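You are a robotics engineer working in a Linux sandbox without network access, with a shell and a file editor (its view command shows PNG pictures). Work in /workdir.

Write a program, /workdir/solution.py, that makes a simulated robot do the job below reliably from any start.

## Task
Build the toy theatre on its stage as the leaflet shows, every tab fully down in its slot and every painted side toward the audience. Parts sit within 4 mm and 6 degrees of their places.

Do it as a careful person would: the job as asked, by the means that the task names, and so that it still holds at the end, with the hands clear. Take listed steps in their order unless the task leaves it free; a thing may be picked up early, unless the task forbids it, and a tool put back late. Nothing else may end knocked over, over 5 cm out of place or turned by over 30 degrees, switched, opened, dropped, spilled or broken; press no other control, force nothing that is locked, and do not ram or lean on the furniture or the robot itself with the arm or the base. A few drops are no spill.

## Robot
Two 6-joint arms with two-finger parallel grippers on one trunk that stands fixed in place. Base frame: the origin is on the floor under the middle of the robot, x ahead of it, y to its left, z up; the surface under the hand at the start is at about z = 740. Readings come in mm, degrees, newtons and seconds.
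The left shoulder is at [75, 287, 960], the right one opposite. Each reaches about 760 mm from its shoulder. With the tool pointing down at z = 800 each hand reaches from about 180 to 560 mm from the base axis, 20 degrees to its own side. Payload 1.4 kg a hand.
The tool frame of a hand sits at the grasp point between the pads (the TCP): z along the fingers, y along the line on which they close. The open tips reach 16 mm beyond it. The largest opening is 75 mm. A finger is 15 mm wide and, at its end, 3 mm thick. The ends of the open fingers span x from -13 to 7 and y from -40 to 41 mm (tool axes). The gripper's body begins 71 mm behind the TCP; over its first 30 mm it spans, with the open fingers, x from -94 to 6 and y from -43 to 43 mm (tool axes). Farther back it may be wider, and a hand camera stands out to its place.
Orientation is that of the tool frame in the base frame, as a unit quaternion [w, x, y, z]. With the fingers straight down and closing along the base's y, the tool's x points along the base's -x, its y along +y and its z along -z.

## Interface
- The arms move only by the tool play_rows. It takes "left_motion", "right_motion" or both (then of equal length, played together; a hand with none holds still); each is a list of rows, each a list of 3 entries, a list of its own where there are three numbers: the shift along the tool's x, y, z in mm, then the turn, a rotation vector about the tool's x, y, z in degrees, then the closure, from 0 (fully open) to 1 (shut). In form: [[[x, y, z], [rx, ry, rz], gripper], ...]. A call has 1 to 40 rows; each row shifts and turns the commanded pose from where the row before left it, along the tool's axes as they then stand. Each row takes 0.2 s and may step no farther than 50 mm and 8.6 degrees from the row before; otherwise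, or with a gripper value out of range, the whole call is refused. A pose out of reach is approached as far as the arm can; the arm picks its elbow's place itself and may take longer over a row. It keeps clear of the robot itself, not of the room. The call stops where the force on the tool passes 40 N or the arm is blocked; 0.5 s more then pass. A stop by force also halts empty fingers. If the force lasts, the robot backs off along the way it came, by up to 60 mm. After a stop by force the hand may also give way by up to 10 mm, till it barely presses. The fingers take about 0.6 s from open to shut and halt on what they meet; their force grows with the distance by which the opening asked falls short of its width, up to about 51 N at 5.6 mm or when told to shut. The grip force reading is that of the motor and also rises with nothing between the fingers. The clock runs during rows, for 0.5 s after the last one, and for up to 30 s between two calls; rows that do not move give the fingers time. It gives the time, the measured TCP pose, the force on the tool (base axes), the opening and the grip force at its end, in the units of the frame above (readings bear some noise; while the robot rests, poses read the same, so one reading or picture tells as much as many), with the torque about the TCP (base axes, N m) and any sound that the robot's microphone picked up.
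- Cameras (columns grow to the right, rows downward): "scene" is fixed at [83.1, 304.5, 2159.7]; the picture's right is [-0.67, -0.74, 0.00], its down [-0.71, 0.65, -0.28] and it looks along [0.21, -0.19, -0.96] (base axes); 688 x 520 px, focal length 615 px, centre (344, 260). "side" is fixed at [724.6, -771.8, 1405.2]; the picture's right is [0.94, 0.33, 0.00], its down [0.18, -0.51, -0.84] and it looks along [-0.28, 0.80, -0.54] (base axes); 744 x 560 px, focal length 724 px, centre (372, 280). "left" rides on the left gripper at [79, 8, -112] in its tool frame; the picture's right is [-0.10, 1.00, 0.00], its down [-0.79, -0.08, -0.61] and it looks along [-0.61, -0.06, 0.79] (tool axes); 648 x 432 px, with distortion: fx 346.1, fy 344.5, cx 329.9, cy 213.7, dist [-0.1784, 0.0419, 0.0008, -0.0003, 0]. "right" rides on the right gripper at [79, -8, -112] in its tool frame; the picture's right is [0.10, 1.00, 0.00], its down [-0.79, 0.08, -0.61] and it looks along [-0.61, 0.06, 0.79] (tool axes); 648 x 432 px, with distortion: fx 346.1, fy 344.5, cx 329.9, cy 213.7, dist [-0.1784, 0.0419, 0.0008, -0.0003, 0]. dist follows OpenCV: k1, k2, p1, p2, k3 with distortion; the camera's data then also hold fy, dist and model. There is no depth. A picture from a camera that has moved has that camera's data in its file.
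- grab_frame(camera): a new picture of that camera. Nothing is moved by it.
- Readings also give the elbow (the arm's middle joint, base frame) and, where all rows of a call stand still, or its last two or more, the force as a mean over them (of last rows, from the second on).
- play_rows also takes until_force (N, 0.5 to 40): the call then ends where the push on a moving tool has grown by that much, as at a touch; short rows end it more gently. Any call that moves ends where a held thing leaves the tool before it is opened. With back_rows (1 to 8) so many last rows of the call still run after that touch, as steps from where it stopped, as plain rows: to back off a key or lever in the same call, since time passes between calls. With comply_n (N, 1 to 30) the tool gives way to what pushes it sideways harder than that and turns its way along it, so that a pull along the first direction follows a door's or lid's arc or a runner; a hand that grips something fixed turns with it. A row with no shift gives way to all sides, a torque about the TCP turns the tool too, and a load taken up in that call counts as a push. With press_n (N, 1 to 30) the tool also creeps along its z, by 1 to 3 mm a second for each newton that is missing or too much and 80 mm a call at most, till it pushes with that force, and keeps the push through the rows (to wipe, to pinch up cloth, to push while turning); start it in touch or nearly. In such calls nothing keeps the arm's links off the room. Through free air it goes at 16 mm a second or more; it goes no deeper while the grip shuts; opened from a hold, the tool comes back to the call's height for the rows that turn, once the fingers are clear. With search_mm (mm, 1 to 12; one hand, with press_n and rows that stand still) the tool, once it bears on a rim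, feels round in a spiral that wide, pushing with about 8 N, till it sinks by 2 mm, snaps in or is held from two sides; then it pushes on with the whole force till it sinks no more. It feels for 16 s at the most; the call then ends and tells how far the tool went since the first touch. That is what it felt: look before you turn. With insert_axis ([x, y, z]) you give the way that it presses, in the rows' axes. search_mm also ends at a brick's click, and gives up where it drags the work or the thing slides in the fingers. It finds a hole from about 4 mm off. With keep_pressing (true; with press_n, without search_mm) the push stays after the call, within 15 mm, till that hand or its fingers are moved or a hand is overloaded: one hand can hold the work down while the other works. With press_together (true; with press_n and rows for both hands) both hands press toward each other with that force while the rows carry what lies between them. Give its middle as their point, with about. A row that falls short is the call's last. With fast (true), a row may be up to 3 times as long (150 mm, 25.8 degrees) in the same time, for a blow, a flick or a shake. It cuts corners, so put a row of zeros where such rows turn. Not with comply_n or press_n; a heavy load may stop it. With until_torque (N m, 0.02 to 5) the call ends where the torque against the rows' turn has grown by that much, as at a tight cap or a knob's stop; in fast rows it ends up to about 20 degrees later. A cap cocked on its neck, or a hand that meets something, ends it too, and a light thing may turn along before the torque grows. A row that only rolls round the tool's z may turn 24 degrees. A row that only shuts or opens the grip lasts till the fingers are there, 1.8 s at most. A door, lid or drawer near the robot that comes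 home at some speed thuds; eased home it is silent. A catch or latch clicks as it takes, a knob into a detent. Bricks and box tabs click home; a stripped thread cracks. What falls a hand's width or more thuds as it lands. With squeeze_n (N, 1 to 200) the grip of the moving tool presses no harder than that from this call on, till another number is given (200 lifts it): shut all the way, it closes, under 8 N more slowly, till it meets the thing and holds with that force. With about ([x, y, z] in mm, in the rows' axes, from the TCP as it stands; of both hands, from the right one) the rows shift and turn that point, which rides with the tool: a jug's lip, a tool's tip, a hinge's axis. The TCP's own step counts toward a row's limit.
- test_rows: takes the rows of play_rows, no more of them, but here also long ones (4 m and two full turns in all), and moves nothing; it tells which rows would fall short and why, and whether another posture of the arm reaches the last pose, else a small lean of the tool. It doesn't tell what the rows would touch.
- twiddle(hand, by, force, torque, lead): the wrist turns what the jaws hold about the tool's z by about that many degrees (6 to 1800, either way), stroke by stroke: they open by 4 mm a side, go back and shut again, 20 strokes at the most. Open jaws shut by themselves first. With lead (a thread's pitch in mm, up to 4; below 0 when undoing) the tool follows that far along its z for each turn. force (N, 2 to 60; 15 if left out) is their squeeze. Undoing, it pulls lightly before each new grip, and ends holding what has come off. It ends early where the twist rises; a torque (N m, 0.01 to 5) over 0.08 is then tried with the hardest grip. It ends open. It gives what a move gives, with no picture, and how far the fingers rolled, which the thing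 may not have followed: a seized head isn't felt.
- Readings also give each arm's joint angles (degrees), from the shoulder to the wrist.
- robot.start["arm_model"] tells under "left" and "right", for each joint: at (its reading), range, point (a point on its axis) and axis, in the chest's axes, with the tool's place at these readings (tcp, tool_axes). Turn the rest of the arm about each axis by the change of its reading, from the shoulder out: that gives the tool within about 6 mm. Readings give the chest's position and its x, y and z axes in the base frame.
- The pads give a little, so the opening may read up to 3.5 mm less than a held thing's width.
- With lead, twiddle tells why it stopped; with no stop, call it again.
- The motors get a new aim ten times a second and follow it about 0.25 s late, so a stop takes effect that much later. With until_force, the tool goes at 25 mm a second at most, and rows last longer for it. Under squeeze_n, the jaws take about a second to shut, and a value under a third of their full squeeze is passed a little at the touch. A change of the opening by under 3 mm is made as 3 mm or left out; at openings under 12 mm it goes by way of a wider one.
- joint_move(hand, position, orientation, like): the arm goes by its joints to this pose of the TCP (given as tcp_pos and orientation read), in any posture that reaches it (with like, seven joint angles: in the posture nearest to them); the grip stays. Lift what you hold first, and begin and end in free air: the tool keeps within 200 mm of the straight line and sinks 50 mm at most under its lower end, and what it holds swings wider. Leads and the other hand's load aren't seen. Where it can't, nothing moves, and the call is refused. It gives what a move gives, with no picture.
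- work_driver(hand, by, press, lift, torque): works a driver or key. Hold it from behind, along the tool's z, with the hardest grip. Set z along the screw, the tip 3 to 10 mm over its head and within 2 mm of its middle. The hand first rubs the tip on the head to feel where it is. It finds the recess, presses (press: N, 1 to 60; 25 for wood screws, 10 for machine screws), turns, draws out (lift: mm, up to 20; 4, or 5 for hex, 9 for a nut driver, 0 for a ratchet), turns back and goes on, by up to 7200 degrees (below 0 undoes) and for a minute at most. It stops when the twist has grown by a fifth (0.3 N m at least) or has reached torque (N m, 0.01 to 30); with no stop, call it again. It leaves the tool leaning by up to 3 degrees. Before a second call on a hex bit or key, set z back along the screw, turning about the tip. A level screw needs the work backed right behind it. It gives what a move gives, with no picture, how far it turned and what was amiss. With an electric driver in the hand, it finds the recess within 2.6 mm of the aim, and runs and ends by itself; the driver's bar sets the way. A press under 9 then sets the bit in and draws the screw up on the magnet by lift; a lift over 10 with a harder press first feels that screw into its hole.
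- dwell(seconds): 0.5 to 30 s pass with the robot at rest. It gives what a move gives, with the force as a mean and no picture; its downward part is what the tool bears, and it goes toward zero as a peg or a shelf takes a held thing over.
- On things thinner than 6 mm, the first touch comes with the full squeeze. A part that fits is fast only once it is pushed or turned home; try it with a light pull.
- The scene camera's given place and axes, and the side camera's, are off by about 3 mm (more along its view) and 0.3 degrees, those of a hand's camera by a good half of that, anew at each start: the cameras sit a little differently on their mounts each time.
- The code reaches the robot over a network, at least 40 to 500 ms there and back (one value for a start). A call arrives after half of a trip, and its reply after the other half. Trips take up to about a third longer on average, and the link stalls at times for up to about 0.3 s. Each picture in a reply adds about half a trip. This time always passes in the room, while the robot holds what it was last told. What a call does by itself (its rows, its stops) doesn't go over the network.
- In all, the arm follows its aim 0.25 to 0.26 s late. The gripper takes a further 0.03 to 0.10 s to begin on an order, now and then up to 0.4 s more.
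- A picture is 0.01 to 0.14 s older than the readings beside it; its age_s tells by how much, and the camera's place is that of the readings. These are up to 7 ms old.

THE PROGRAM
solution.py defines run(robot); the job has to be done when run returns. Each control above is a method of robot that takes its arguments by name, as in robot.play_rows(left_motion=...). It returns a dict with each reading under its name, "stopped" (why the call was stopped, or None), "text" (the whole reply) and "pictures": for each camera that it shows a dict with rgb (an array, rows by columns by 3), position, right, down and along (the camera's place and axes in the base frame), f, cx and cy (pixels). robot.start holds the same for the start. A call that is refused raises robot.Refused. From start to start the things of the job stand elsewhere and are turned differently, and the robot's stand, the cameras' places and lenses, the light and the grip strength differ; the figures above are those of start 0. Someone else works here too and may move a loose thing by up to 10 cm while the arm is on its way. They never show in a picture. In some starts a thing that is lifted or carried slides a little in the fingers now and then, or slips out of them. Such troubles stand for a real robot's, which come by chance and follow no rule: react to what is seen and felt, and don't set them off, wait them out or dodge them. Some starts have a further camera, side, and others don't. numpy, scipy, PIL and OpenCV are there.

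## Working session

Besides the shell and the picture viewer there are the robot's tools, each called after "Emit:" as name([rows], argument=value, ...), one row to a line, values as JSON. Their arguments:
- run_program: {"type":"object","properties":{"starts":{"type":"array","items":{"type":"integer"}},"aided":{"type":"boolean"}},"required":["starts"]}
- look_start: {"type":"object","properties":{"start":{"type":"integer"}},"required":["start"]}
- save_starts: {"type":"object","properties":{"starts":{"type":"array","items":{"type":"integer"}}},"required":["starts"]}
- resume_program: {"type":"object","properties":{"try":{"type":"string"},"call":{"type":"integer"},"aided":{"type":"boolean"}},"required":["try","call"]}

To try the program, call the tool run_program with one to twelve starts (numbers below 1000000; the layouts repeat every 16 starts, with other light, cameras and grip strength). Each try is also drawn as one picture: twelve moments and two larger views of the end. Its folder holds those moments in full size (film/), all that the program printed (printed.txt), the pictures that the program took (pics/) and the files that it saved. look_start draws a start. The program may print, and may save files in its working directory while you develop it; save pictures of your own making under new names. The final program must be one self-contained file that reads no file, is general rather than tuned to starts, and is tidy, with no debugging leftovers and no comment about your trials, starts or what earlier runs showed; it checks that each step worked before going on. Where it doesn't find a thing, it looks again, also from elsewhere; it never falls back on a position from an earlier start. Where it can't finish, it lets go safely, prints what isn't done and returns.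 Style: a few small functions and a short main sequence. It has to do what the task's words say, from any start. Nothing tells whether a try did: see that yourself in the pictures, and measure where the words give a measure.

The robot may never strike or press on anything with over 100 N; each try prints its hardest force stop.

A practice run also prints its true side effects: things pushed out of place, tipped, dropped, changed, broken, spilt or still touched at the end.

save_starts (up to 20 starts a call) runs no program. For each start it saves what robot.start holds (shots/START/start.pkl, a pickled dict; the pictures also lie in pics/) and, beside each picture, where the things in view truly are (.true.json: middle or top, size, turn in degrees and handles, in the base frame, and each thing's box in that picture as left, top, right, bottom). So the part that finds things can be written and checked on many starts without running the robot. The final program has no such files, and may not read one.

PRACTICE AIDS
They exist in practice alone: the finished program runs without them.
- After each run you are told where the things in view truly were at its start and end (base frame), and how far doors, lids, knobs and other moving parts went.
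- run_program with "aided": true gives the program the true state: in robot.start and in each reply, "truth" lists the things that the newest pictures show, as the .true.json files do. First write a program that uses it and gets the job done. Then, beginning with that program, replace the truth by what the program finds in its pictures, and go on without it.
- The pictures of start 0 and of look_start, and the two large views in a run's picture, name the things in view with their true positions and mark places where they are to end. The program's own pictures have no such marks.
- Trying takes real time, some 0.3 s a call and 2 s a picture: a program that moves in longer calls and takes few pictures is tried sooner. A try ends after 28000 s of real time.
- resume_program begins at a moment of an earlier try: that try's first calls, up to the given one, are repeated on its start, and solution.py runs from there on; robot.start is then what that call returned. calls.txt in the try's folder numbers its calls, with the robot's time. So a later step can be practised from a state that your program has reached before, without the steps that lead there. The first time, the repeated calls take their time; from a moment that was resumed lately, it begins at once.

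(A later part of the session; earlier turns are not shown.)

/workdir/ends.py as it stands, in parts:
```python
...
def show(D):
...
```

Emit:
run_program(starts=[216,218,219,220,222,224,226,228,229,231,234,236])

```text
start 216: the program ran to its end; ended at 2378 s after 780 calls; force stops 0; side effects: none; picture: runs/051_start216/film.png
truly, at the start (base frame, mm): toy stage middle [484.0, 132.0, 760.0], turned -90.0 degrees; cream bridge middle [460.0, 464.0, 795.0], turned -90.0 degrees; black gondola middle [405.0, 361.0, 781.0], turned -90.0 degrees; teal wave strip middle [350.0, 456.0, 771.0], turned -90.0 degrees; red harlequin figure middle [404.0, -178.0, 791.0], turned -90.0 degrees; pink lady figure middle [403.0, -235.0, 791.0], turned -90.0 degrees; white clown figure middle [404.0, -67.0, 794.0], turned -90.0 degrees; black doctor figure middle [404.0, -123.0, 792.0], turned -90.0 degrees; orange house middle [515.0, 344.0, 822.0], turned -90.0 degrees; pink house middle [515.0, 434.0, 822.0], turned -90.0 degrees; blue backdrop middle [572.0, 413.0, 829.0], turned -90.0 degrees; left red curtain middle [569.0, -81.0, 822.0], turned -90.0 degrees; right red curtain middle [569.0, -160.0, 822.0], turned -90.0 degrees; gold mask crest middle [349.0, -150.0, 784.0], turned -90.0 degrees; striped column middle [514.0, -195.0, 829.0], turned -90.0 degrees; striped column middle [513.0, -242.0, 829.0], turned -90.0 degrees
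truly, at the end (base frame, mm): toy stage middle [452.0, 134.0, 760.0], turned -89.0 degrees; cream bridge middle [510.0, 135.0, 800.0], turned -89.0 degrees; black gondola middle [483.0, 134.0, 786.0], turned -89.0 degrees; teal wave strip middle [454.0, 134.0, 776.0], turned -89.0 degrees; red harlequin figure middle [426.0, 188.0, 796.0], turned -89.0 degrees; pink lady figure middle [426.0, 152.0, 796.0], turned -89.0 degrees; white clown figure middle [427.0, 116.0, 799.0], turned -89.0 degrees; black doctor figure middle [428.0, 79.0, 797.0], turned -89.0 degrees; orange house middle [509.0, 219.0, 827.0], turned -89.0 degrees; pink house middle [515.0, 51.0, 827.0], turned -89.0 degrees; blue backdrop middle [538.0, 136.0, 834.0], turned -89.0 degrees; left red curtain middle [397.0, 226.0, 827.0], turned -89.0 degrees; right red curtain middle [400.0, 42.0, 827.0], turned -89.0 degrees; gold mask crest middle [371.0, 132.0, 939.0], turned -89.0 degrees; striped column middle [368.0, 249.0, 834.0], turned -88.0 degrees; striped column middle [373.0, 17.0, 834.0], turned -90.0 degrees
!stopped c217 play_rows stopped in row 7 (left hand): the held thing left the tool; the commanded pose is now the measured one
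!TROUBLE it has left the fingers t640 c217 p48 r784 ['attempt', 'pull_near', 'park_beam', 'pick', 'check_hold']
The theatre is built.
done t2377 c780 p179 r2942

start 218: the program ran to its end; ended at 2429 s after 891 calls; force stops 0; side effects: none; picture: runs/051_start218/film.png
truly, at the start (base frame, mm): toy stage middle [523.0, 52.0, 760.0], turned -90.0 degrees; cream bridge middle [496.0, 384.0, 795.0], turned -90.0 degrees; black gondola middle [441.0, 281.0, 781.0], turned -90.0 degrees; teal wave strip middle [386.0, 374.0, 771.0], turned -90.0 degrees; red harlequin figure middle [446.0, -259.0, 791.0], turned -90.0 degrees; pink lady figure middle [446.0, -315.0, 791.0], turned -90.0 degrees; white clown figure middle [445.0, -147.0, 794.0], turned -90.0 degrees; black doctor figure middle [446.0, -204.0, 792.0], turned -90.0 degrees; orange house middle [552.0, 264.0, 822.0], turned -90.0 degrees; pink house middle [551.0, 354.0, 822.0], turned -90.0 degrees; blue backdrop middle [608.0, 335.0, 829.0], turned -90.0 degrees; left red curtain middle [610.0, -159.0, 822.0], turned -90.0 degrees; right red curtain middle [611.0, -239.0, 822.0], turned -90.0 degrees; gold mask crest middle [391.0, -231.0, 784.0], turned -90.0 degrees; striped column middle [556.0, -275.0, 829.0], turned -90.0 degrees; striped column middle [557.0, -322.0, 829.0], turned -90.0 degrees
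truly, at the end (base frame, mm): toy stage middle [486.0, 48.0, 760.0], turned -89.0 degrees; cream bridge middle [544.0, 49.0, 800.0], turned -89.0 degrees; black gondola middle [516.0, 48.0, 786.0], turned -89.0 degrees; teal wave strip middle [488.0, 48.0, 776.0], turned -89.0 degrees; red harlequin figure middle [459.0, 102.0, 796.0], turned -89.0 degrees; pink lady figure middle [460.0, 65.0, 796.0], turned -89.0 degrees; white clown figure middle [461.0, 29.0, 799.0], turned -89.0 degrees; black doctor figure middle [461.0, -7.0, 797.0], turned -89.0 degrees; orange house middle [543.0, 133.0, 827.0], turned -89.0 degrees; pink house middle [546.0, -34.0, 827.0], turned -89.0 degrees; blue backdrop middle [574.0, 50.0, 834.0], turned -89.0 degrees; left red curtain middle [427.0, 139.0, 827.0], turned -89.0 degrees; right red curtain middle [434.0, -45.0, 827.0], turned -89.0 degrees; gold mask crest middle [404.0, 47.0, 939.0], turned -89.0 degrees; striped column middle [402.0, 163.0, 834.0], turned -89.0 degrees; striped column middle [407.0, -69.0, 834.0], turned -89.0 degrees
!overhang -10.0
The theatre is built.
done t2427 c891 p173 r3091

start 219: the program ran to its end; ended at 2196 s after 640 calls; force stops 0; side effects: none; picture: runs/051_start219/film.png
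truly, at the start (base frame, mm): toy stage middle [439.0, 112.0, 760.0], turned -90.0 degrees; cream bridge middle [415.0, 444.0, 795.0], turned -90.0 degrees; black gondola middle [360.0, 342.0, 781.0], turned -90.0 degrees; teal wave strip middle [305.0, 436.0, 771.0], turned -90.0 degrees; red harlequin figure middle [357.0, -198.0, 791.0], turned -90.0 degrees; pink lady figure middle [357.0, -254.0, 791.0], turned -90.0 degrees; white clown figure middle [358.0, -86.0, 794.0], turned -90.0 degrees; black doctor figure middle [358.0, -143.0, 792.0], turned -90.0 degrees; orange house middle [469.0, 324.0, 822.0], turned -90.0 degrees; pink house middle [470.0, 414.0, 822.0], turned -90.0 degrees; blue backdrop middle [526.0, 393.0, 829.0], turned -90.0 degrees; left red curtain middle [523.0, -101.0, 822.0], turned -90.0 degrees; right red curtain middle [522.0, -180.0, 822.0], turned -90.0 degrees; gold mask crest middle [303.0, -170.0, 784.0], turned -90.0 degrees; striped column middle [467.0, -215.0, 829.0], turned -90.0 degrees; striped column middle [467.0, -262.0, 829.0], turned -90.0 degrees
truly, at the end (base frame, mm): toy stage middle [439.0, 112.0, 760.0], turned -90.0 degrees; cream bridge middle [497.0, 112.0, 800.0], turned -90.0 degrees; black gondola middle [469.0, 111.0, 786.0], turned -91.0 degrees; teal wave strip middle [441.0, 111.0, 776.0], turned -90.0 degrees; red harlequin figure middle [413.0, 165.0, 796.0], turned -90.0 degrees; pink lady figure middle [413.0, 129.0, 796.0], turned -90.0 degrees; white clown figure middle [413.0, 93.0, 799.0], turned -90.0 degrees; black doctor figure middle [413.0, 57.0, 797.0], turned -90.0 degrees; orange house middle [501.0, 195.0, 827.0], turned -90.0 degrees; pink house middle [497.0, 27.0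, 827.0], turned -90.0 degrees; blue backdrop middle [525.0, 111.0, 834.0], turned -90.0 degrees; left red curtain middle [389.0, 204.0, 827.0], turned -90.0 degrees; right red curtain middle [384.0, 20.0, 827.0], turned -90.0 degrees; gold mask crest middle [357.0, 111.0, 939.0], turned -90.0 degrees; striped column middle [357.0, 228.0, 834.0], turned -92.0 degrees; striped column middle [356.0, -4.0, 834.0], turned -91.0 degrees
!TROUBLE the bridge is not seen where it should be t2132 c634 p166 r2709 ['review', 'jolted', 'measure', 'find', 'find']
!find failed v166 bridge
The theatre is built.
done t2194 c640 p168 r2799

start 220: the program ran to its end; ended at 2501 s after 912 calls; force stops 1, the hardest at 40 N; side effects: none; picture: runs/051_start220/film.png
truly, at the start (base frame, mm): toy stage middle [530.0, 111.0, 760.0], turned -89.0 degrees; cream bridge middle [499.0, 443.0, 795.0], turned -89.0 degrees; black gondola middle [446.0, 339.0, 781.0], turned -89.0 degrees; teal wave strip middle [389.0, 433.0, 771.0], turned -89.0 degrees; red harlequin figure middle [455.0, -200.0, 791.0], turned -89.0 degrees; pink lady figure middle [455.0, -257.0, 791.0], turned -89.0 degrees; white clown figure middle [453.0, -89.0, 794.0], turned -89.0 degrees; black doctor figure middle [454.0, -145.0, 792.0], turned -89.0 degrees; orange house middle [556.0, 323.0, 822.0], turned -89.0 degrees; pink house middle [555.0, 414.0, 822.0], turned -89.0 degrees; blue backdrop middle [612.0, 394.0, 829.0], turned -89.0 degrees; left red curtain middle [618.0, -100.0, 822.0], turned -89.0 degrees; right red curtain middle [619.0, -179.0, 822.0], turned -89.0 degrees; gold mask crest middle [399.0, -173.0, 784.0], turned -89.0 degrees; striped column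 middle [565.0, -215.0, 829.0], turned -89.0 degrees; striped column middle [566.0, -262.0, 829.0], turned -89.0 degrees
truly, at the end (base frame, mm): toy stage middle [502.0, 111.0, 760.0], turned -88.0 degrees; cream bridge middle [560.0, 113.0, 800.0], turned -88.0 degrees; black gondola middle [532.0, 112.0, 786.0], turned -88.0 degrees; teal wave strip middle [504.0, 111.0, 776.0], turned -88.0 degrees; red harlequin figure middle [474.0, 163.0, 796.0], turned -88.0 degrees; pink lady figure middle [476.0, 127.0, 796.0], turned -88.0 degrees; white clown figure middle [477.0, 91.0, 799.0], turned -88.0 degrees; black doctor figure middle [478.0, 55.0, 797.0], turned -88.0 degrees; orange house middle [557.0, 197.0, 827.0], turned -88.0 degrees; pink house middle [567.0, 29.0, 827.0], turned -88.0 degrees; blue backdrop middle [590.0, 114.0, 834.0], turned -88.0 degrees; left red curtain middle [448.0, 201.0, 827.0], turned -88.0 degrees; right red curtain middle [455.0, 17.0, 827.0], turned -88.0 degrees; gold mask crest middle [420.0, 107.0, 939.0], turned -88.0 degrees; striped column middle [416.0, 223.0, 834.0], turned -88.0 degrees; striped column middle [425.0, -8.0, 834.0], turned -88.0 degrees
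!stopped c222 play_rows stopped in row 1 (left hand): the force on the tool passed its limit at 40 N (the readings are from after 
!TROUBLE the bridge is not seen where it should be t2352 c882 p168 r2948 ['review', 'jolted', 'measure', 'find', 'find']
!find failed v168 bridge
!overhang -8.5
The theatre is built.
done t2500 c912 p173 r3084

start 222: the program ran to its end; ended at 2068 s after 667 calls; force stops 0; side effects: none; picture: runs/051_start222/film.png
truly, at the start (base frame, mm): toy stage middle [386.0, 22.0, 760.0], turned -89.0 degrees; cream bridge middle [356.0, 354.0, 795.0], turned -89.0 degrees; black gondola middle [302.0, 251.0, 781.0], turned -89.0 degrees; teal wave strip middle [246.0, 344.0, 771.0], turned -89.0 degrees; red harlequin figure middle [310.0, -289.0, 791.0], turned -89.0 degrees; pink lady figure middle [310.0, -345.0, 791.0], turned -89.0 degrees; white clown figure middle [308.0, -177.0, 794.0], turned -89.0 degrees; black doctor figure middle [309.0, -233.0, 792.0], turned -89.0 degrees; orange house middle [413.0, 235.0, 822.0], turned -89.0 degrees; pink house middle [411.0, 325.0, 822.0], turned -89.0 degrees; blue backdrop middle [468.0, 305.0, 829.0], turned -89.0 degrees; left red curtain middle [473.0, -189.0, 822.0], turned -89.0 degrees; right red curtain middle [474.0, -268.0, 822.0], turned -89.0 degrees; gold mask crest middle [254.0, -261.0, 784.0], turned -89.0 degrees; striped column middle [420.0, -304.0, 829.0], turned -89.0 degrees; striped column middle [421.0, -351.0, 829.0], turned -89.0 degrees
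truly, at the end (base frame, mm): toy stage middle [386.0, 22.0, 760.0], turned -89.0 degrees; cream bridge middle [443.0, 23.0, 800.0], turned -89.0 degrees; black gondola middle [416.0, 22.0, 786.0], turned -89.0 degrees; teal wave strip middle [388.0, 22.0, 776.0], turned -89.0 degrees; red harlequin figure middle [359.0, 76.0, 796.0], turned -89.0 degrees; pink lady figure middle [359.0, 39.0, 796.0], turned -89.0 degrees; white clown figure middle [360.0, 3.0, 799.0], turned -89.0 degrees; black doctor figure middle [360.0, -33.0, 797.0], turned -89.0 degrees; orange house middle [439.0, 107.0, 827.0], turned -89.0 degrees; pink house middle [448.0, -61.0, 827.0], turned -89.0 degrees; blue backdrop middle [472.0, 23.0, 834.0], turned -89.0 degrees; left red curtain middle [330.0, 113.0, 827.0], turned -89.0 degrees; right red curtain middle [336.0, -70.0, 827.0], turned -89.0 degrees; gold mask crest middle [304.0, 22.0, 939.0], turned -90.0 degrees; striped column middle [302.0, 137.0, 834.0], turned -89.0 degrees; striped column middle [305.0, -95.0, 834.0], turned -89.0 degrees
!TROUBLE the right curtain is not seen where it should be t1793 c601 p172 r2485 ['review', 'jolted', 'measure', 'find', 'find']
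!find failed v172 right curtain
!overhang 8.5
!overhang -5.5
!overhang -5.5
!TROUBLE it leans in its slot t2048 c662 p180 r2696 ['main', 'run', 'finish', 'attempt', 'straighten']
The theatre is built.
done t2066 c667 p183 r2713

start 224: the program ran to its end; ended at 2705 s after 886 calls; force stops 0; side effects: none; picture: runs/051_start224/film.png
truly, at the start (base frame, mm): toy stage middle [485.0, 40.0, 760.0], turned -90.0 degrees; cream bridge middle [460.0, 372.0, 795.0], turned -90.0 degrees; black gondola middle [405.0, 270.0, 781.0], turned -90.0 degrees; teal wave strip middle [350.0, 364.0, 771.0], turned -90.0 degrees; red harlequin figure middle [405.0, -270.0, 791.0], turned -90.0 degrees; pink lady figure middle [405.0, -326.0, 791.0], turned -90.0 degrees; white clown figure middle [405.0, -158.0, 794.0], turned -90.0 degrees; black doctor figure middle [405.0, -215.0, 792.0], turned -90.0 degrees; orange house middle [515.0, 252.0, 822.0], turned -90.0 degrees; pink house middle [515.0, 342.0, 822.0], turned -90.0 degrees; blue backdrop middle [572.0, 322.0, 829.0], turned -90.0 degrees; left red curtain middle [570.0, -172.0, 822.0], turned -90.0 degrees; right red curtain middle [570.0, -252.0, 822.0], turned -90.0 degrees; gold mask crest middle [350.0, -242.0, 784.0], turned -90.0 degrees; striped column middle [515.0, -287.0, 829.0], turned -90.0 degrees; striped column middle [515.0, -334.0, 829.0], turned -90.0 degrees
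truly, at the end (base frame, mm): toy stage middle [456.0, 35.0, 760.0], turned -90.0 degrees; cream bridge middle [514.0, 35.0, 800.0], turned -90.0 degrees; black gondola middle [486.0, 35.0, 786.0], turned -90.0 degrees; teal wave strip middle [457.0, 35.0, 776.0], turned -90.0 degrees; red harlequin figure middle [430.0, 89.0, 796.0], turned -90.0 degrees; pink lady figure middle [430.0, 53.0, 796.0], turned -90.0 degrees; white clown figure middle [429.0, 16.0, 799.0], turned -90.0 degrees; black doctor figure middle [430.0, -20.0, 797.0], turned -90.0 degrees; orange house middle [514.0, 119.0, 827.0], turned -90.0 degrees; pink house middle [517.0, -49.0, 827.0], turned -90.0 degrees; blue backdrop middle [542.0, 35.0, 834.0], turned -90.0 degrees; left red curtain middle [399.0, 127.0, 827.0], turned -90.0 degrees; right red curtain middle [402.0, -57.0, 827.0], turned -90.0 degrees; gold mask crest middle [374.0, 36.0, 939.0], turned -90.0 degrees; striped column middle [374.0, 151.0, 834.0], turned -89.0 degrees; striped column middle [373.0, -80.0, 834.0], turned -90.0 degrees
The theatre is built.
done t2703 c886 p181 r3214

start 226: the program ran to its end; ended at 2913 s after 889 calls; force stops 0; side effects: none; picture: runs/051_start226/film.png
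truly, at the start (base frame, mm): toy stage middle [490.0, -4.0, 760.0], turned -90.0 degrees; cream bridge middle [466.0, 328.0, 795.0], turned -90.0 degrees; black gondola middle [410.0, 226.0, 781.0], turned -90.0 degrees; teal wave strip middle [356.0, 320.0, 771.0], turned -90.0 degrees; red harlequin figure middle [410.0, -314.0, 791.0], turned -90.0 degrees; pink lady figure middle [410.0, -370.0, 791.0], turned -90.0 degrees; white clown figure middle [410.0, -202.0, 794.0], turned -90.0 degrees; black doctor figure middle [410.0, -259.0, 792.0], turned -90.0 degrees; orange house middle [520.0, 208.0, 822.0], turned -90.0 degrees; pink house middle [521.0, 298.0, 822.0], turned -90.0 degrees; blue backdrop middle [577.0, 278.0, 829.0], turned -90.0 degrees; left red curtain middle [575.0, -216.0, 822.0], turned -90.0 degrees; right red curtain middle [575.0, -296.0, 822.0], turned -90.0 degrees; gold mask crest middle [355.0, -286.0, 784.0], turned -90.0 degrees; striped column middle [520.0, -331.0, 829.0], turned -90.0 degrees; striped column middle [520.0, -378.0, 829.0], turned -90.0 degrees
truly, at the end (base frame, mm): toy stage middle [466.0, -11.0, 760.0], turned -96.0 degrees; cream bridge middle [524.0, -17.0, 800.0], turned -96.0 degrees; black gondola middle [496.0, -15.0, 786.0], turned -96.0 degrees; teal wave strip middle [468.0, -12.0, 776.0], turned -96.0 degrees; red harlequin figure middle [446.0, 45.0, 796.0], turned -96.0 degrees; pink lady figure middle [442.0, 9.0, 796.0], turned -96.0 degrees; white clown figure middle [438.0, -27.0, 799.0], turned -96.0 degrees; black doctor figure middle [435.0, -63.0, 797.0], turned -96.0 degrees; orange house middle [533.0, 66.0, 827.0], turned -96.0 degrees; pink house middle [515.0, -101.0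, 827.0], turned -96.0 degrees; blue backdrop middle [552.0, -20.0, 834.0], turned -96.0 degrees; left red curtain middle [425.0, 85.0, 827.0], turned -96.0 degrees; right red curtain middle [403.0, -97.0, 827.0], turned -96.0 degrees; gold mask crest middle [385.0, -2.0, 939.0], turned -96.0 degrees; striped column middle [396.0, 113.0, 834.0], turned -95.0 degrees; striped column middle [373.0, -118.0, 834.0], turned -97.0 degrees
!TROUBLE a place is out of reach t1748 c557 p118 r2099 ['release', 'leave', 'glide', 'line', 'need']
!look again backdrop t1786 c563 p119 r2129
!overhang -9.0
The theatre is built.
done t2911 c889 p185 r3403

start 228: the program ran to its end; ended at 1823 s after 559 calls; force stops 0; side effects: none; picture: runs/051_start228/film.png
truly, at the start (base frame, mm): toy stage middle [388.0, 46.0, 760.0], turned -91.0 degrees; cream bridge middle [371.0, 379.0, 795.0], turned -91.0 degrees; black gondola middle [313.0, 277.0, 781.0], turned -91.0 degrees; teal wave strip middle [261.0, 373.0, 771.0], turned -91.0 degrees; red harlequin figure middle [300.0, -262.0, 791.0], turned -91.0 degrees; pink lady figure middle [299.0, -318.0, 791.0], turned -91.0 degrees; white clown figure middle [303.0, -151.0, 794.0], turned -91.0 degrees; black doctor figure middle [301.0, -207.0, 792.0], turned -91.0 degrees; orange house middle [423.0, 257.0, 822.0], turned -91.0 degrees; pink house middle [425.0, 347.0, 822.0], turned -91.0 degrees; blue backdrop middle [481.0, 326.0, 829.0], turned -91.0 degrees; left red curtain middle [467.0, -168.0, 822.0], turned -91.0 degrees; right red curtain middle [465.0, -248.0, 822.0], turned -91.0 degrees; gold mask crest middle [246.0, -233.0, 784.0], turned -91.0 degrees; striped column middle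 [410.0, -282.0, 829.0], turned -91.0 degrees; striped column middle [408.0, -329.0, 829.0], turned -91.0 degrees
truly, at the end (base frame, mm): toy stage middle [388.0, 46.0, 760.0], turned -91.0 degrees; cream bridge middle [446.0, 44.0, 800.0], turned -92.0 degrees; black gondola middle [417.0, 45.0, 786.0], turned -91.0 degrees; teal wave strip middle [390.0, 45.0, 776.0], turned -91.0 degrees; red harlequin figure middle [363.0, 101.0, 796.0], turned -91.0 degrees; pink lady figure middle [362.0, 64.0, 796.0], turned -92.0 degrees; white clown figure middle [361.0, 28.0, 799.0], turned -91.0 degrees; black doctor figure middle [360.0, -8.0, 797.0], turned -92.0 degrees; orange house middle [448.0, 128.0, 827.0], turned -91.0 degrees; pink house middle [441.0, -40.0, 827.0], turned -91.0 degrees; blue backdrop middle [474.0, 44.0, 834.0], turned -91.0 degrees; left red curtain middle [336.0, 139.0, 827.0], turned -91.0 degrees; right red curtain middle [331.0, -44.0, 827.0], turned -91.0 degrees; gold mask crest middle [306.0, 49.0, 939.0], turned -91.0 degrees; striped column middle [309.0, 164.0, 834.0], turned -90.0 degrees; striped column middle [303.0, -68.0, 834.0], turned -91.0 degrees
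!TROUBLE the right column is not seen where it should be t1666 c524 p145 r2219 ['review', 'jolted', 'measure', 'find', 'find']
!find failed v145 right column
!overhang -8.5
!overhang -8.5
The theatre is built.
done t1822 c559 p151 r2350

start 229: the program ran to its end; ended at 2036 s after 642 calls; force stops 0; side effects: none; picture: runs/051_start229/film.png
truly, at the start (base frame, mm): toy stage middle [446.0, -85.0, 760.0], turned -90.0 degrees; cream bridge middle [421.0, 247.0, 795.0], turned -90.0 degrees; black gondola middle [366.0, 145.0, 781.0], turned -90.0 degrees; teal wave strip middle [311.0, 239.0, 771.0], turned -90.0 degrees; red harlequin figure middle [365.0, -395.0, 791.0], turned -90.0 degrees; pink lady figure middle [365.0, -451.0, 791.0], turned -90.0 degrees; white clown figure middle [366.0, -283.0, 794.0], turned -90.0 degrees; black doctor figure middle [365.0, -339.0, 792.0], turned -90.0 degrees; orange house middle [476.0, 127.0, 822.0], turned -90.0 degrees; pink house middle [476.0, 217.0, 822.0], turned -90.0 degrees; blue backdrop middle [533.0, 197.0, 829.0], turned -90.0 degrees; left red curtain middle [531.0, -297.0, 822.0], turned -90.0 degrees; right red curtain middle [530.0, -376.0, 822.0], turned -90.0 degrees; gold mask crest middle [310.0, -366.0, 784.0], turned -90.0 degrees; striped column middle [475.0, -412.0, 829.0], turned -90.0 degrees; striped column middle [475.0, -459.0, 829.0], turned -90.0 degrees
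truly, at the end (base frame, mm): toy stage middle [446.0, -85.0, 760.0], turned -90.0 degrees; cream bridge middle [504.0, -85.0, 800.0], turned -90.0 degrees; black gondola middle [476.0, -85.0, 786.0], turned -90.0 degrees; teal wave strip middle [448.0, -85.0, 776.0], turned -90.0 degrees; red harlequin figure middle [420.0, -31.0, 796.0], turned -90.0 degrees; pink lady figure middle [420.0, -67.0, 796.0], turned -90.0 degrees; white clown figure middle [420.0, -103.0, 799.0], turned -90.0 degrees; black doctor figure middle [420.0, -139.0, 797.0], turned -90.0 degrees; orange house middle [504.0, -1.0, 827.0], turned -90.0 degrees; pink house middle [504.0, -169.0, 827.0], turned -90.0 degrees; blue backdrop middle [532.0, -84.0, 834.0], turned -90.0 degrees; left red curtain middle [392.0, 8.0, 827.0], turned -90.0 degrees; right red curtain middle [392.0, -176.0, 827.0], turned -90.0 degrees; gold mask crest middle [364.0, -84.0, 939.0], turned -90.0 degrees; striped column middle [364.0, 31.0, 834.0], turned -89.0 degrees; striped column middle [364.0, -200.0, 834.0], turned -90.0 degrees
!overhang -7.5
!overhang -6.5
!overhang 5.5
The theatre is built.
done t2035 c642 p166 r2637

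start 231: the program ran to its end; ended at 2751 s after 845 calls; force stops 1, the hardest at 50 N; side effects: none; picture: runs/051_start231/film.png
truly, at the start (base frame, mm): toy stage middle [480.0, 154.0, 760.0], turned -90.0 degrees; cream bridge middle [453.0, 485.0, 795.0], turned -90.0 degrees; black gondola middle [399.0, 383.0, 781.0], turned -90.0 degrees; teal wave strip middle [343.0, 476.0, 771.0], turned -90.0 degrees; red harlequin figure middle [402.0, -157.0, 791.0], turned -90.0 degrees; pink lady figure middle [402.0, -213.0, 791.0], turned -90.0 degrees; white clown figure middle [402.0, -45.0, 794.0], turned -90.0 degrees; black doctor figure middle [402.0, -102.0, 792.0], turned -90.0 degrees; orange house middle [509.0, 366.0, 822.0], turned -90.0 degrees; pink house middle [509.0, 456.0, 822.0], turned -90.0 degrees; blue backdrop middle [565.0, 436.0, 829.0], turned -90.0 degrees; left red curtain middle [567.0, -58.0, 822.0], turned -90.0 degrees; right red curtain middle [567.0, -138.0, 822.0], turned -90.0 degrees; gold mask crest middle [347.0, -129.0, 784.0], turned -90.0 degrees; striped column middle [512.0, -173.0, 829.0], turned -90.0 degrees; striped column middle [513.0, -220.0, 829.0], turned -90.0 degrees
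truly, at the end (base frame, mm): toy stage middle [446.0, 152.0, 760.0], turned -90.0 degrees; cream bridge middle [504.0, 152.0, 800.0], turned -90.0 degrees; black gondola middle [475.0, 152.0, 786.0], turned -90.0 degrees; teal wave strip middle [447.0, 152.0, 776.0], turned -90.0 degrees; red harlequin figure middle [419.0, 206.0, 796.0], turned -90.0 degrees; pink lady figure middle [420.0, 170.0, 796.0], turned -90.0 degrees; white clown figure middle [420.0, 133.0, 799.0], turned -90.0 degrees; black doctor figure middle [420.0, 97.0, 797.0], turned -89.0 degrees; orange house middle [503.0, 236.0, 827.0], turned -90.0 degrees; pink house middle [506.0, 69.0, 827.0], turned -90.0 degrees; blue backdrop middle [533.0, 152.0, 834.0], turned -90.0 degrees; left red curtain middle [394.0, 244.0, 827.0], turned -90.0 degrees; right red curtain middle [392.0, 60.0, 827.0], turned -90.0 degrees; gold mask crest middle [364.0, 151.0, 939.0], turned -90.0 degrees; striped column middle [363.0, 267.0, 834.0], turned -89.0 degrees; striped column middle [364.0, 36.0, 834.0], turned -90.0 degrees
!stopped c89 play_rows stopped in row 1 (left hand): the force on the tool passed its limit at 50 N (the readings are from after t
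!TROUBLE a place is out of reach t1736 c563 p132 r2166 ['pick', 'grasp', 'approach', 'travel', 'need']
!TROUBLE the bridge is not seen where it should be t2510 c788 p176 r3083 ['review', 'jolted', 'measure', 'find', 'find']
!find failed v176 bridge
!overhang -8.0
!overhang -6.5
The theatre is built.
done t2749 c845 p184 r3271

start 234: the program ran to its end; ended at 2387 s after 881 calls; force stops 0; side effects: none; picture: runs/051_start234/film.png
truly, at the start (base frame, mm): toy stage middle [523.0, 52.0, 760.0], turned -90.0 degrees; cream bridge middle [496.0, 384.0, 795.0], turned -90.0 degrees; black gondola middle [442.0, 281.0, 781.0], turned -90.0 degrees; teal wave strip middle [386.0, 374.0, 771.0], turned -90.0 degrees; red harlequin figure middle [446.0, -259.0, 791.0], turned -90.0 degrees; pink lady figure middle [446.0, -315.0, 791.0], turned -90.0 degrees; white clown figure middle [445.0, -147.0, 794.0], turned -90.0 degrees; black doctor figure middle [445.0, -204.0, 792.0], turned -90.0 degrees; orange house middle [552.0, 264.0, 822.0], turned -90.0 degrees; pink house middle [551.0, 354.0, 822.0], turned -90.0 degrees; blue backdrop middle [608.0, 334.0, 829.0], turned -90.0 degrees; left red curtain middle [610.0, -160.0, 822.0], turned -90.0 degrees; right red curtain middle [611.0, -239.0, 822.0], turned -90.0 degrees; gold mask crest middle [391.0, -231.0, 784.0], turned -90.0 degrees; striped column middle [556.0, -275.0, 829.0], turned -90.0 degrees; striped column middle [556.0, -322.0, 829.0], turned -90.0 degrees
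truly, at the end (base frame, mm): toy stage middle [502.0, 47.0, 760.0], turned -87.0 degrees; cream bridge middle [560.0, 50.0, 800.0], turned -87.0 degrees; black gondola middle [532.0, 48.0, 786.0], turned -87.0 degrees; teal wave strip middle [503.0, 47.0, 776.0], turned -87.0 degrees; red harlequin figure middle [473.0, 100.0, 796.0], turned -87.0 degrees; pink lady figure middle [475.0, 64.0, 796.0], turned -87.0 degrees; white clown figure middle [476.0, 28.0, 799.0], turned -87.0 degrees; black doctor figure middle [478.0, -9.0, 797.0], turned -87.0 degrees; orange house middle [559.0, 134.0, 827.0], turned -87.0 degrees; pink house middle [564.0, -34.0, 827.0], turned -87.0 degrees; blue backdrop middle [586.0, 51.0, 834.0], turned -87.0 degrees; left red curtain middle [443.0, 137.0, 827.0], turned -87.0 degrees; right red curtain middle [452.0, -47.0, 827.0], turned -87.0 degrees; gold mask crest middle [420.0, 43.0, 939.0], turned -87.0 degrees; striped column middle [414.0, 159.0, 834.0], turned -86.0 degrees; striped column middle [425.0, -72.0, 834.0], turned -87.0 degrees
!look again bridge t2210 c845 p172 r2822
!overhang 6.0
The theatre is built.
done t2386 c881 p178 r2975

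start 236: the program ran to its end; ended at 2962 s after 966 calls; force stops 0; side effects: none; picture: runs/051_start236/film.png
truly, at the start (base frame, mm): toy stage middle [529.0, 111.0, 760.0], turned -89.0 degrees; cream bridge middle [499.0, 443.0, 795.0], turned -89.0 degrees; black gondola middle [446.0, 339.0, 781.0], turned -89.0 degrees; teal wave strip middle [389.0, 433.0, 771.0], turned -89.0 degrees; red harlequin figure middle [455.0, -200.0, 791.0], turned -89.0 degrees; pink lady figure middle [456.0, -256.0, 791.0], turned -89.0 degrees; white clown figure middle [453.0, -89.0, 794.0], turned -89.0 degrees; black doctor figure middle [454.0, -145.0, 792.0], turned -89.0 degrees; orange house middle [556.0, 324.0, 822.0], turned -89.0 degrees; pink house middle [554.0, 414.0, 822.0], turned -89.0 degrees; blue backdrop middle [612.0, 395.0, 829.0], turned -89.0 degrees; left red curtain middle [618.0, -99.0, 822.0], turned -89.0 degrees; right red curtain middle [619.0, -179.0, 822.0], turned -89.0 degrees; gold mask crest middle [399.0, -173.0, 784.0], turned -89.0 degrees; striped column middle [565.0, -215.0, 829.0], turned -89.0 degrees; striped column middle [566.0, -262.0, 829.0], turned -89.0 degrees
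truly, at the end (base frame, mm): toy stage middle [494.0, 111.0, 760.0], turned -87.0 degrees; cream bridge middle [552.0, 114.0, 800.0], turned -87.0 degrees; black gondola middle [524.0, 111.0, 786.0], turned -87.0 degrees; teal wave strip middle [496.0, 110.0, 776.0], turned -87.0 degrees; red harlequin figure middle [465.0, 163.0, 796.0], turned -87.0 degrees; pink lady figure middle [467.0, 127.0, 796.0], turned -87.0 degrees; white clown figure middle [469.0, 91.0, 799.0], turned -87.0 degrees; black doctor figure middle [471.0, 55.0, 797.0], turned -87.0 degrees; orange house middle [551.0, 198.0, 827.0], turned -87.0 degrees; pink house middle [560.0, 30.0, 827.0], turned -87.0 degrees; blue backdrop middle [579.0, 115.0, 834.0], turned -87.0 degrees; left red curtain middle [438.0, 200.0, 827.0], turned -87.0 degrees; right red curtain middle [441.0, 16.0, 827.0], turned -87.0 degrees; gold mask crest middle [412.0, 107.0, 939.0], turned -87.0 degrees; striped column middle [405.0, 222.0, 834.0], turned -92.0 degrees; striped column middle [418.0, -9.0, 834.0], turned -86.0 degrees
!TROUBLE the bridge is not seen where it should be t2704 c911 p189 r3368 ['review', 'jolted', 'measure', 'find', 'find']
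!find failed v189 bridge
!overhang -7.0
!overhang -9.0
The theatre is built.
done t2960 c966 p197 r3555
```

```bash
cd /workdir; cp -r src src_ctx14b; cat ends.py; cat > t116.py <<'E'
from ends import *
show({216:((452,134,-89),"510 135 800 483 134 786 454 134 776 426 188 796 426 152 796 427 116 799 428 79 797 509 219 827 515 51 827 538 136 834 397 226 827 400 42 827 371 132 939 368 249 834 373 17 834"),
218:((486,48,-89),"544 49 800 516 48 786 488 48 776 459 102 796 460 65 796 461 29 799 461 -7 797 543 133 827 546 -34 827 574 50 834 427 139 827 434 -45 827 404 47 939 402 163 834 407 -69 834"),
219:((439,112,-90),"497 112 800 469 111 786 441 111 776 413 165 796 413 129 796 413 93 799 413 57 797 501 195 827 497 27 827 525 111 834 389 204 827 384 20 827 357 111 939 357 228 834 356 -4 834"),
220:((502,111,-88),"560 113 800 532 112 786 504 111 776 474 163 796 476 127 796 477 91 799 478 55 797 557 197 827 567 29 827 590 114 834 448 201 827 455 17 827 420 107 939 416 223 834 425 -8 834"),
222:((386,22,-89),"443 23 800 416 22 786 388 22 776 359 76 796 359 39 796 360 3 799 360 -33 797 439 107 827 448 -61 827 472 23 834 330 113 827 336 -70 827 304 22 939 302 137 834 305 -95 834"),
224:((456,35,-90),"514 35 800 486 35 786 457 35 776 430 89 796 430 53 796 429 16 799 430 -20 797 514 119 827 517 -49 827 542 35 834 399 127 827 402 -57 827 374 36 939 374 151 834 373 -80 834"),
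226:((466,-11,-96),"524 -17 800 496 -15 786 468 -12 776 446 45 796 442 9 796 438 -27 799 435 -63 797 533 66 827 515 -101 827 552 -20 834 425 85 827 403 -97 827 385 -2 939 396 113 834 373 -118 834"),
228:((388,46,-91),"446 44 800 417 45 786 390 45 776 363 101 796 362 64 796 361 28 799 360 -8 797 448 128 827 441 -40 827 474 44 834 336 139 827 331 -44 827 306 49 939 309 164 834 303 -68 834"),
229:((446,-85,-90),"504 -85 800 476 -85 786 448 -85 776 420 -31 796 420 -67 796 420 -103 799 420 -139 797 504 -1 827 504 -169 827 532 -84 834 392 8 827 392 -176 827 364 -84 939 364 31 834 364 -200 834"),
231:((446,152,-90),"504 152 800 475 152 786 447 152 776 419 206 796 420 170 796 420 133 799 420 97 797 503 236 827 506 69 827 533 152 834 394 244 827 392 60 827 364 151 939 363 267 834 364 36 834"),
234:((502,47,-87),"560 50 800 532 48 786 503 47 776 473 100 796 475 64 796 476 28 799 478 -9 797 559 134 827 564 -34 827 586 51 834 443 137 827 452 -47 827 420 43 939 414 159 834 425 -72 834"),
236:((494,111,-87),"552 114 800 524 111 786 496 110 776 465 163 796 467 127 796 469 91 799 471 55 797 551 198 827 560 30 827 579 115 834 438 200 827 441 16 827 412 107 939 405 222 834 418 -9 834")})
E
python3 t116.py; grep -B14 -A5 '!stopped' runs/051_start220/log.txt runs/051_start231/log.txt runs/051_start216/log.txt -h | cut -c1-170
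```

```text
import numpy as np
names='bridge gondola wave harl lady clown doctor orange pink backdrop Lcur Rcur crest Lcol Rcol'.split()
nom=np.array([(58,0,800),(30,0,786),(2,0,776),(-26,54,796),(-26,18,796),(-26,-18,799),(-26,-54,797),(58,84,827),(58,-84,827),(86,0,834),(-54,92,827),(-54,-92,827),(-82,0,939),(-82,116,834),(-82,-116,834)],float)
def show(D):
  for k,((x,y,a),s) in D.items():
      P=np.array(s.split(),float).reshape(-1,3); best=None
      for t in np.arange(-.5,.51,.05):
          r=np.radians(a+90+t); R=np.array([[np.cos(r),-np.sin(r)],[np.sin(r),np.cos(r)]])
          e=np.c_[(P[:,:2]-(x,y))@R-nom[:,:2],P[:,2]-nom[:,2]]; n=np.linalg.norm(e,axis=1)
          if best is None or (n**2).sum()<best[0]: best=((n**2).sum(),n,e)
      _,n,e=best; o=np.argsort(-n)[:3]
      print(k,'max dz',abs(e[:,2]).max(),' '.join('%s %.1f'%(names[i],n[i]) for i in o))
216 max dz 0.0 pink 3.4 Lcur 1.3 gondola 1.2
218 max dz 0.0 Lcur 3.0 backdrop 2.0 Lcol 1.0
219 max dz 0.0 orange 3.3 Lcur 3.2 crest 1.7
220 max dz 0.0 Lcur 3.9 pink 3.5 Rcur 3.0
222 max dz 0.0 orange 3.3 Rcur 2.4 pink 2.3
224 max dz 0.0 pink 2.8 Lcur 2.8 Rcol 1.8
226 max dz 0.0 Lcur 3.2 doctor 1.2 clown 0.9
228 max dz 0.0 pink 2.8 gondola 1.0 wave 0.9
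229 max dz 0.0 backdrop 1.2 Lcur 0.9 Rcur 0.9
231 max dz 0.0 Lcur 2.4 pink 1.8 backdrop 1.1
234 max dz 0.0 orange 2.8 backdrop 1.9 Lcur 1.1
236 max dz 0.0 pink 4.0 Rcur 3.5 orange 3.1
       tab 0.16 h 6.6 [-0.1  0.1 -5.4  0.  -0.2 -0.1]
       rub 1.5
       tab 1.61 h 0.7 [  0.4   1.6 -11.3   0.    0.1   0.3]
       tab 1.61 h 0.7 [  0.4   1.6 -11.3   0.    0.1   0.3]
       tab 0.28 h -0.4 [  0.3   0.2 -12.4   0.1  -0.1   0. ]
       grip 15.0 15.3
       loc v35 stage n300 0.98 at[ 0.9 -0.4  2.   0.1 -0.3  0.1]
       loc v36 stage n295 0.93 at[-0.3  1.8  2.6  0.5 -0.  -0.3]
     fit v36 gondola n148 0.81 mv[ 0.5  1.1 -0.2  1.2 -0.3  0.1]
   released gondola True [ 0.5  1.1 -0.2  1.2 -0.3  0.1]
== wave t575 c215 p36 r696
   pick wave t575 c215 p36 r697 left cost 5.2 pinch(8,16) z=(0.00,0.00,-1.00) open 29
       loc v37 left rack n83 0.66 at[-98.1   1.5  -2.    0.6   0.4  -0. ]
       centre 2 [-0.1 -0.5 -0.3]
   !stopped c222 play_rows stopped in row 1 (left hand): the force on the tool passed its limit at 40 N (the readings are from after the stop); the
       grip 0 2.1
   insert t608 c224 p37 r722 stage [2. 0. 0.]
       post 0.98
       loc v38 stage n226 0.97 at[-0.5 -2.   0.6  0.  -0.1 -0.2]
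       loc v39 stage n221 0.88 at[-2.3  0.6  1.3  0.5  0.  -0.5]
--
== pull right rack t158 c41 p15 r157
       loc v16 right rack n123 0.94 at[-1.8 -0.4 -0.2 -0.4  0.   0.3]
       centre 4 [-0.3 -0.3 -0.8]
       shove -46 t229 c69 p16 r262 [-40.2   1.1  -0.7]
       grip 29.0 28.9
       loc v17 stage n529 1.00 at[ 0.1  0.   0.3 -0.  -0.  -0.1]
       loc v17 left rack n107 0.79 at[ 0.9 -0.4  0.  -0.  -0.  -0.1]
       loc v17 right rack n215 0.85 at[-31.7   1.1   3.1  -0.   -0.   -0.2]
       spot [-200.   160.   -17.7 -127.3   -0.   127.3]
== pull left rack t253 c76 p17 r297
   pick beam t253 c76 p17 r304 left cost 5.3 pinch(30,12) z=(0.87,-0.50,0.00) open 50
     fit v18 beam n301 0.92 mv[  3.7 -11.3   7.9  -0.    0.7  -0.5]
     fit v19 beam n266 0.84 mv[ 3.3  1.5 -0.1  0.  -1.  -0.1]
       centre 6 [-4.   0.3 -3.9]
   !stopped c89 play_rows stopped in row 1 (left hand): the force on the tool passed its limit at 50 N (the readings are from after the stop); the
       grip 0 23.2
       grip 36.0 36.5
       loc v20 left rack n109 0.94 at[-2.4  3.2  0.3  0.6  0.3  0. ]
       centre 3 [-1.1 -0.2  2.4]
       shove -73 t410 c133 p20 r459 [-73.8  -1.9  -2.3]
--
       tab 0.58 h 5.9 [ 0.5 -0.5 -6.2  0.1 -0.  -0.1]
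       tab 0.58 h 5.9 [ 0.5 -0.5 -6.2  0.1 -0.  -0.1]
       tab 0.52 h -0.4 [  0.4  -0.5 -12.4   0.1  -0.1  -0. ]
       grip 29.0 29.1
       loc v45 stage n207 0.96 at[-1.5 -2.2  1.5 -0.   0.  -0.2]
       loc v46 stage n276 0.91 at[ 2.2  3.   8.4  0.8 -0.2 -0.1]
     fit v46 wave n131 0.75 mv[-0.9 -0.4  0.7 -0.   2.9 -0.1]
   released wave True [-0.9 -0.4  0.7 -0.   2.9 -0.1]
== pull stage t586 c206 p46 r735
   pick beam t586 c206 p46 r747 left cost 6.4 pinch(0,17) z=(0.00,-0.00,-1.00) open 50
     fit v47 beam n236 0.88 mv[15.7 -9.2  3.4 -0.9  0.8 -0.1]
     fit v48 beam n288 0.91 mv[ 1.3  2.   3.4 -0.7 -0.4  0.4]
       centre 1 [-1.5 -0.5  1.1]
       grip 0 21.6
   !stopped c217 play_rows stopped in row 7 (left hand): the held thing left the tool; the commanded pose is now the measured one
   !TROUBLE it has left the fingers t640 c217 p48 r784 ['attempt', 'pull_near', 'park_beam', 'pick', 'check_hold']
pull_near wave: it has left the fingers
       grip 0 0.0
       loc v49 stage n381 0.99 at[ 0.  -0.2 -0.3  0.   0.  -0. ]
       loc v49 left rack n231 0.96 at[-46.8  -2.9  -0.2  -0.   -0.   -0.4]
```

```bash
cd /workdir; grep -h -B8 -A6 'out of reach' runs/051_start226/log.txt runs/051_start231/log.txt | cut -c1-170; grep -h "centre" runs/051_*/log.txt | awk '{print $2}' | sort -n | uniq -c; grep -h -A4 "blind" runs/051_*/log.txt | cut -c1-100 | head -70
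```

```text
     fit v118 backdrop n233 0.85 mv[ 0.1 -0.1  0.5  0.   0.1  0.1]
       tab 0.48 h 15.7 [ 0.4 -0.3  3.6  0.1 -0.  -0.1]
       tab 0.52 h 8.5 [ 0.1 -0.5 -3.6  0.1 -0.2 -0.1]
       rub 1.5
       tab 1.58 h 6.0 [ 0.4  1.6 -6.5  0.5  0.1 -0.1]
       tab 1.58 h 6.0 [ 0.4  1.6 -6.5  0.5  0.1 -0.1]
       tab 0.63 h 0.7 [  0.4  -0.2 -11.6   0.3  -0.2  -0.2]
       grip 29.0 29.2
   !TROUBLE a place is out of reach t1748 c557 p118 r2099 ['release', 'leave', 'glide', 'line', 'need']
set_part backdrop: a place is out of reach
       loc v119 stage n248 0.97 at[-67.7  -9.5  -0.1   0.   -0.   -7.3]
       loc v119 left rack n340 0.99 at[-63.1  -0.2  -0.2  -0.    0.    0.6]
       loc v119 right rack n296 0.78 at[-37.8   0.4  -0.1   0.    0.    0.7]
       spot [-92.  288.   -5.2  -0.   -0.    0. ]
== backdrop t1786 c563 p119 r2129
   !look again backdrop t1786 c563 p119 r2129
--
     fit v130 right cu n160 0.89 mv[ 0.1  0.2  0.   0.5  0.1 -0. ]
   released right curtain True [ 0.1  0.2  0.   0.5  0.1 -0. ]
== left column t1697 c556 p130 r2131
   pick left column t1697 c556 p130 r2132 left cost 10.8 pinch(0,105) z=(0.66,-0.38,-0.64) open 47
       blind left column
       post 1.00
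       loc v132 right rack n120 0.83 at[-30.5  -4.1   6.3  -1.1   0.1  -0. ]
     fit v132 left col n159 0.74 mv[-0.1 -0.1  0.   1.3  3.6 -0.4]
   !TROUBLE a place is out of reach t1736 c563 p132 r2166 ['pick', 'grasp', 'approach', 'travel', 'need']
set_part left column: a place is out of reach
       loc v133 stage n203 0.95 at[-34.9  -1.1   0.2  -0.   -0.   -0.1]
       loc v133 left rack n357 0.95 at[-62.   -1.2   0.1  -0.   -0.   -0.1]
       loc v133 right rack n238 0.87 at[-30.6   0.4   0.2  -0.   -0.1  -0.1]
       spot [ -72.  -296.     7.2    0.    90.     0. ]
== left column t1769 c568 p133 r2194
   pick left column t1769 c568 p133 r2195 left cost 13.4 pinch(0,105) z=(0.66,-0.38,-0.64) open 39
    103 1
     77 2
     42 3
     16 4
      8 5
      6 6
      4 7
      2 8
      3 10
      1 11
      1 12
      4 13
      1 14
      1 16
      1 18
       blind left column
       post 1.00
       loc v138 right rack n136 0.86 at[-27.1  -1.7   5.4  -1.4   0.    0.6]
     fit v138 left col n195 0.83 mv[-0.1  0.2  0.4  0.6  0.9  0.2]
       centre 1 [-0.9 -0.  -0.1]
--
       blind left column
       post 1.00
       loc v124 right rack n131 0.86 at[-85.8  -0.9  -1.3  -0.1   0.3  -0.2]
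     fit v124 left col n156 0.67 mv[ 0.1 -0.1  0.1 -0.   0.6  0. ]
       centre 1 [-0.9  0.2  1.3]
--
       blind backdrop
       post 0.51
       loc v171 stage n86 0.84 at[-39.3  -3.3  -0.6   0.2   0.1   0.7]
       centre 2 [-1.6  0.4 -0.1]
       centre 6 [ 0.2  0.2 -0.4]
--
       blind left column
       post 0.98
       loc v121 right rack n87 0.60 at[-3.8 -6.7  5.5 -1.3  0.1  0.1]
     fit v121 left col n180 0.76 mv[-0.5  0.3 -0.1  2.2  3.8  0.4]
       centre 1 [-1.4  0.  -0.6]
--
       blind left column
       post 1.00
       loc v121 right rack n117 0.82 at[-87.4  -1.8   5.4  -0.8  -0.1  -0.1]
     fit v121 left col n171 0.80 mv[ 1.1 -0.6  0.9  0.8  1.3  0.2]
       centre 1 [ 0.1 -0.1 -0.5]
--
       blind backdrop
       post 0.59
       loc v171 stage n86 0.76 at[-27.9   0.8  -1.    0.2   0.2   1.4]
       centre 1 [-1.3  0.3 -0.3]
       centre 6 [-1.7  0.3 -0.3]
--
       blind left column
       post 1.00
       loc v133 right rack n132 0.91 at[-32.9  -2.5  -1.6  -0.4   0.2   1. ]
     fit v133 left col n127 0.64 mv[-0.4  0.   0.4  0.1  0.4 -0.2]
       centre 1 [ 1.6 -0.6  0.5]
--
       blind backdrop
       post 0.87
       loc v94 left rack n97 0.73 at[ 0.   1.  -1.   0.   0.1 -0.4]
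       centre 1 [-0.1 -0.3  0.9]
       grip 0 2.2
--
       blind left column
       post 1.00
       loc v132 right rack n120 0.83 at[-30.5  -4.1   6.3  -1.1   0.1  -0. ]
     fit v132 left col n159 0.74 mv[-0.1 -0.1  0.   1.3  3.6 -0.4]
   !TROUBLE a place is out of reach t1736 c563 p132 r2166 ['pick', 'grasp', 'approach', 'travel', 'n
--
       blind left column
       post 1.00
       loc v135 right rack n105 0.81 at[-30.3  -4.1   5.4  -1.1   0.1  -0. ]
     fit v135 left col n146 0.68 mv[ 0.6 -0.3 -0.7  0.6 -0.   0.5]
       centre 2 [0.9 0.4 1.6]
--
       blind left column
       post 1.00
       loc v123 right rack n144 0.95 at[-76.8   0.3  -1.   -0.1   0.3   0. ]
     fit v123 left col n148 0.61 mv[-0.2 -0.1  0.1  0.   0.7 -0. ]
       centre 1 [0.5 0.2 0.6]
--
       blind backdrop
       post 0.50
       loc v176 stage n110 0.83 at[-21.5  -4.8  -0.7  -0.    0.1   2.4]
       centre 1 [2.3 0.1 0.1]
```

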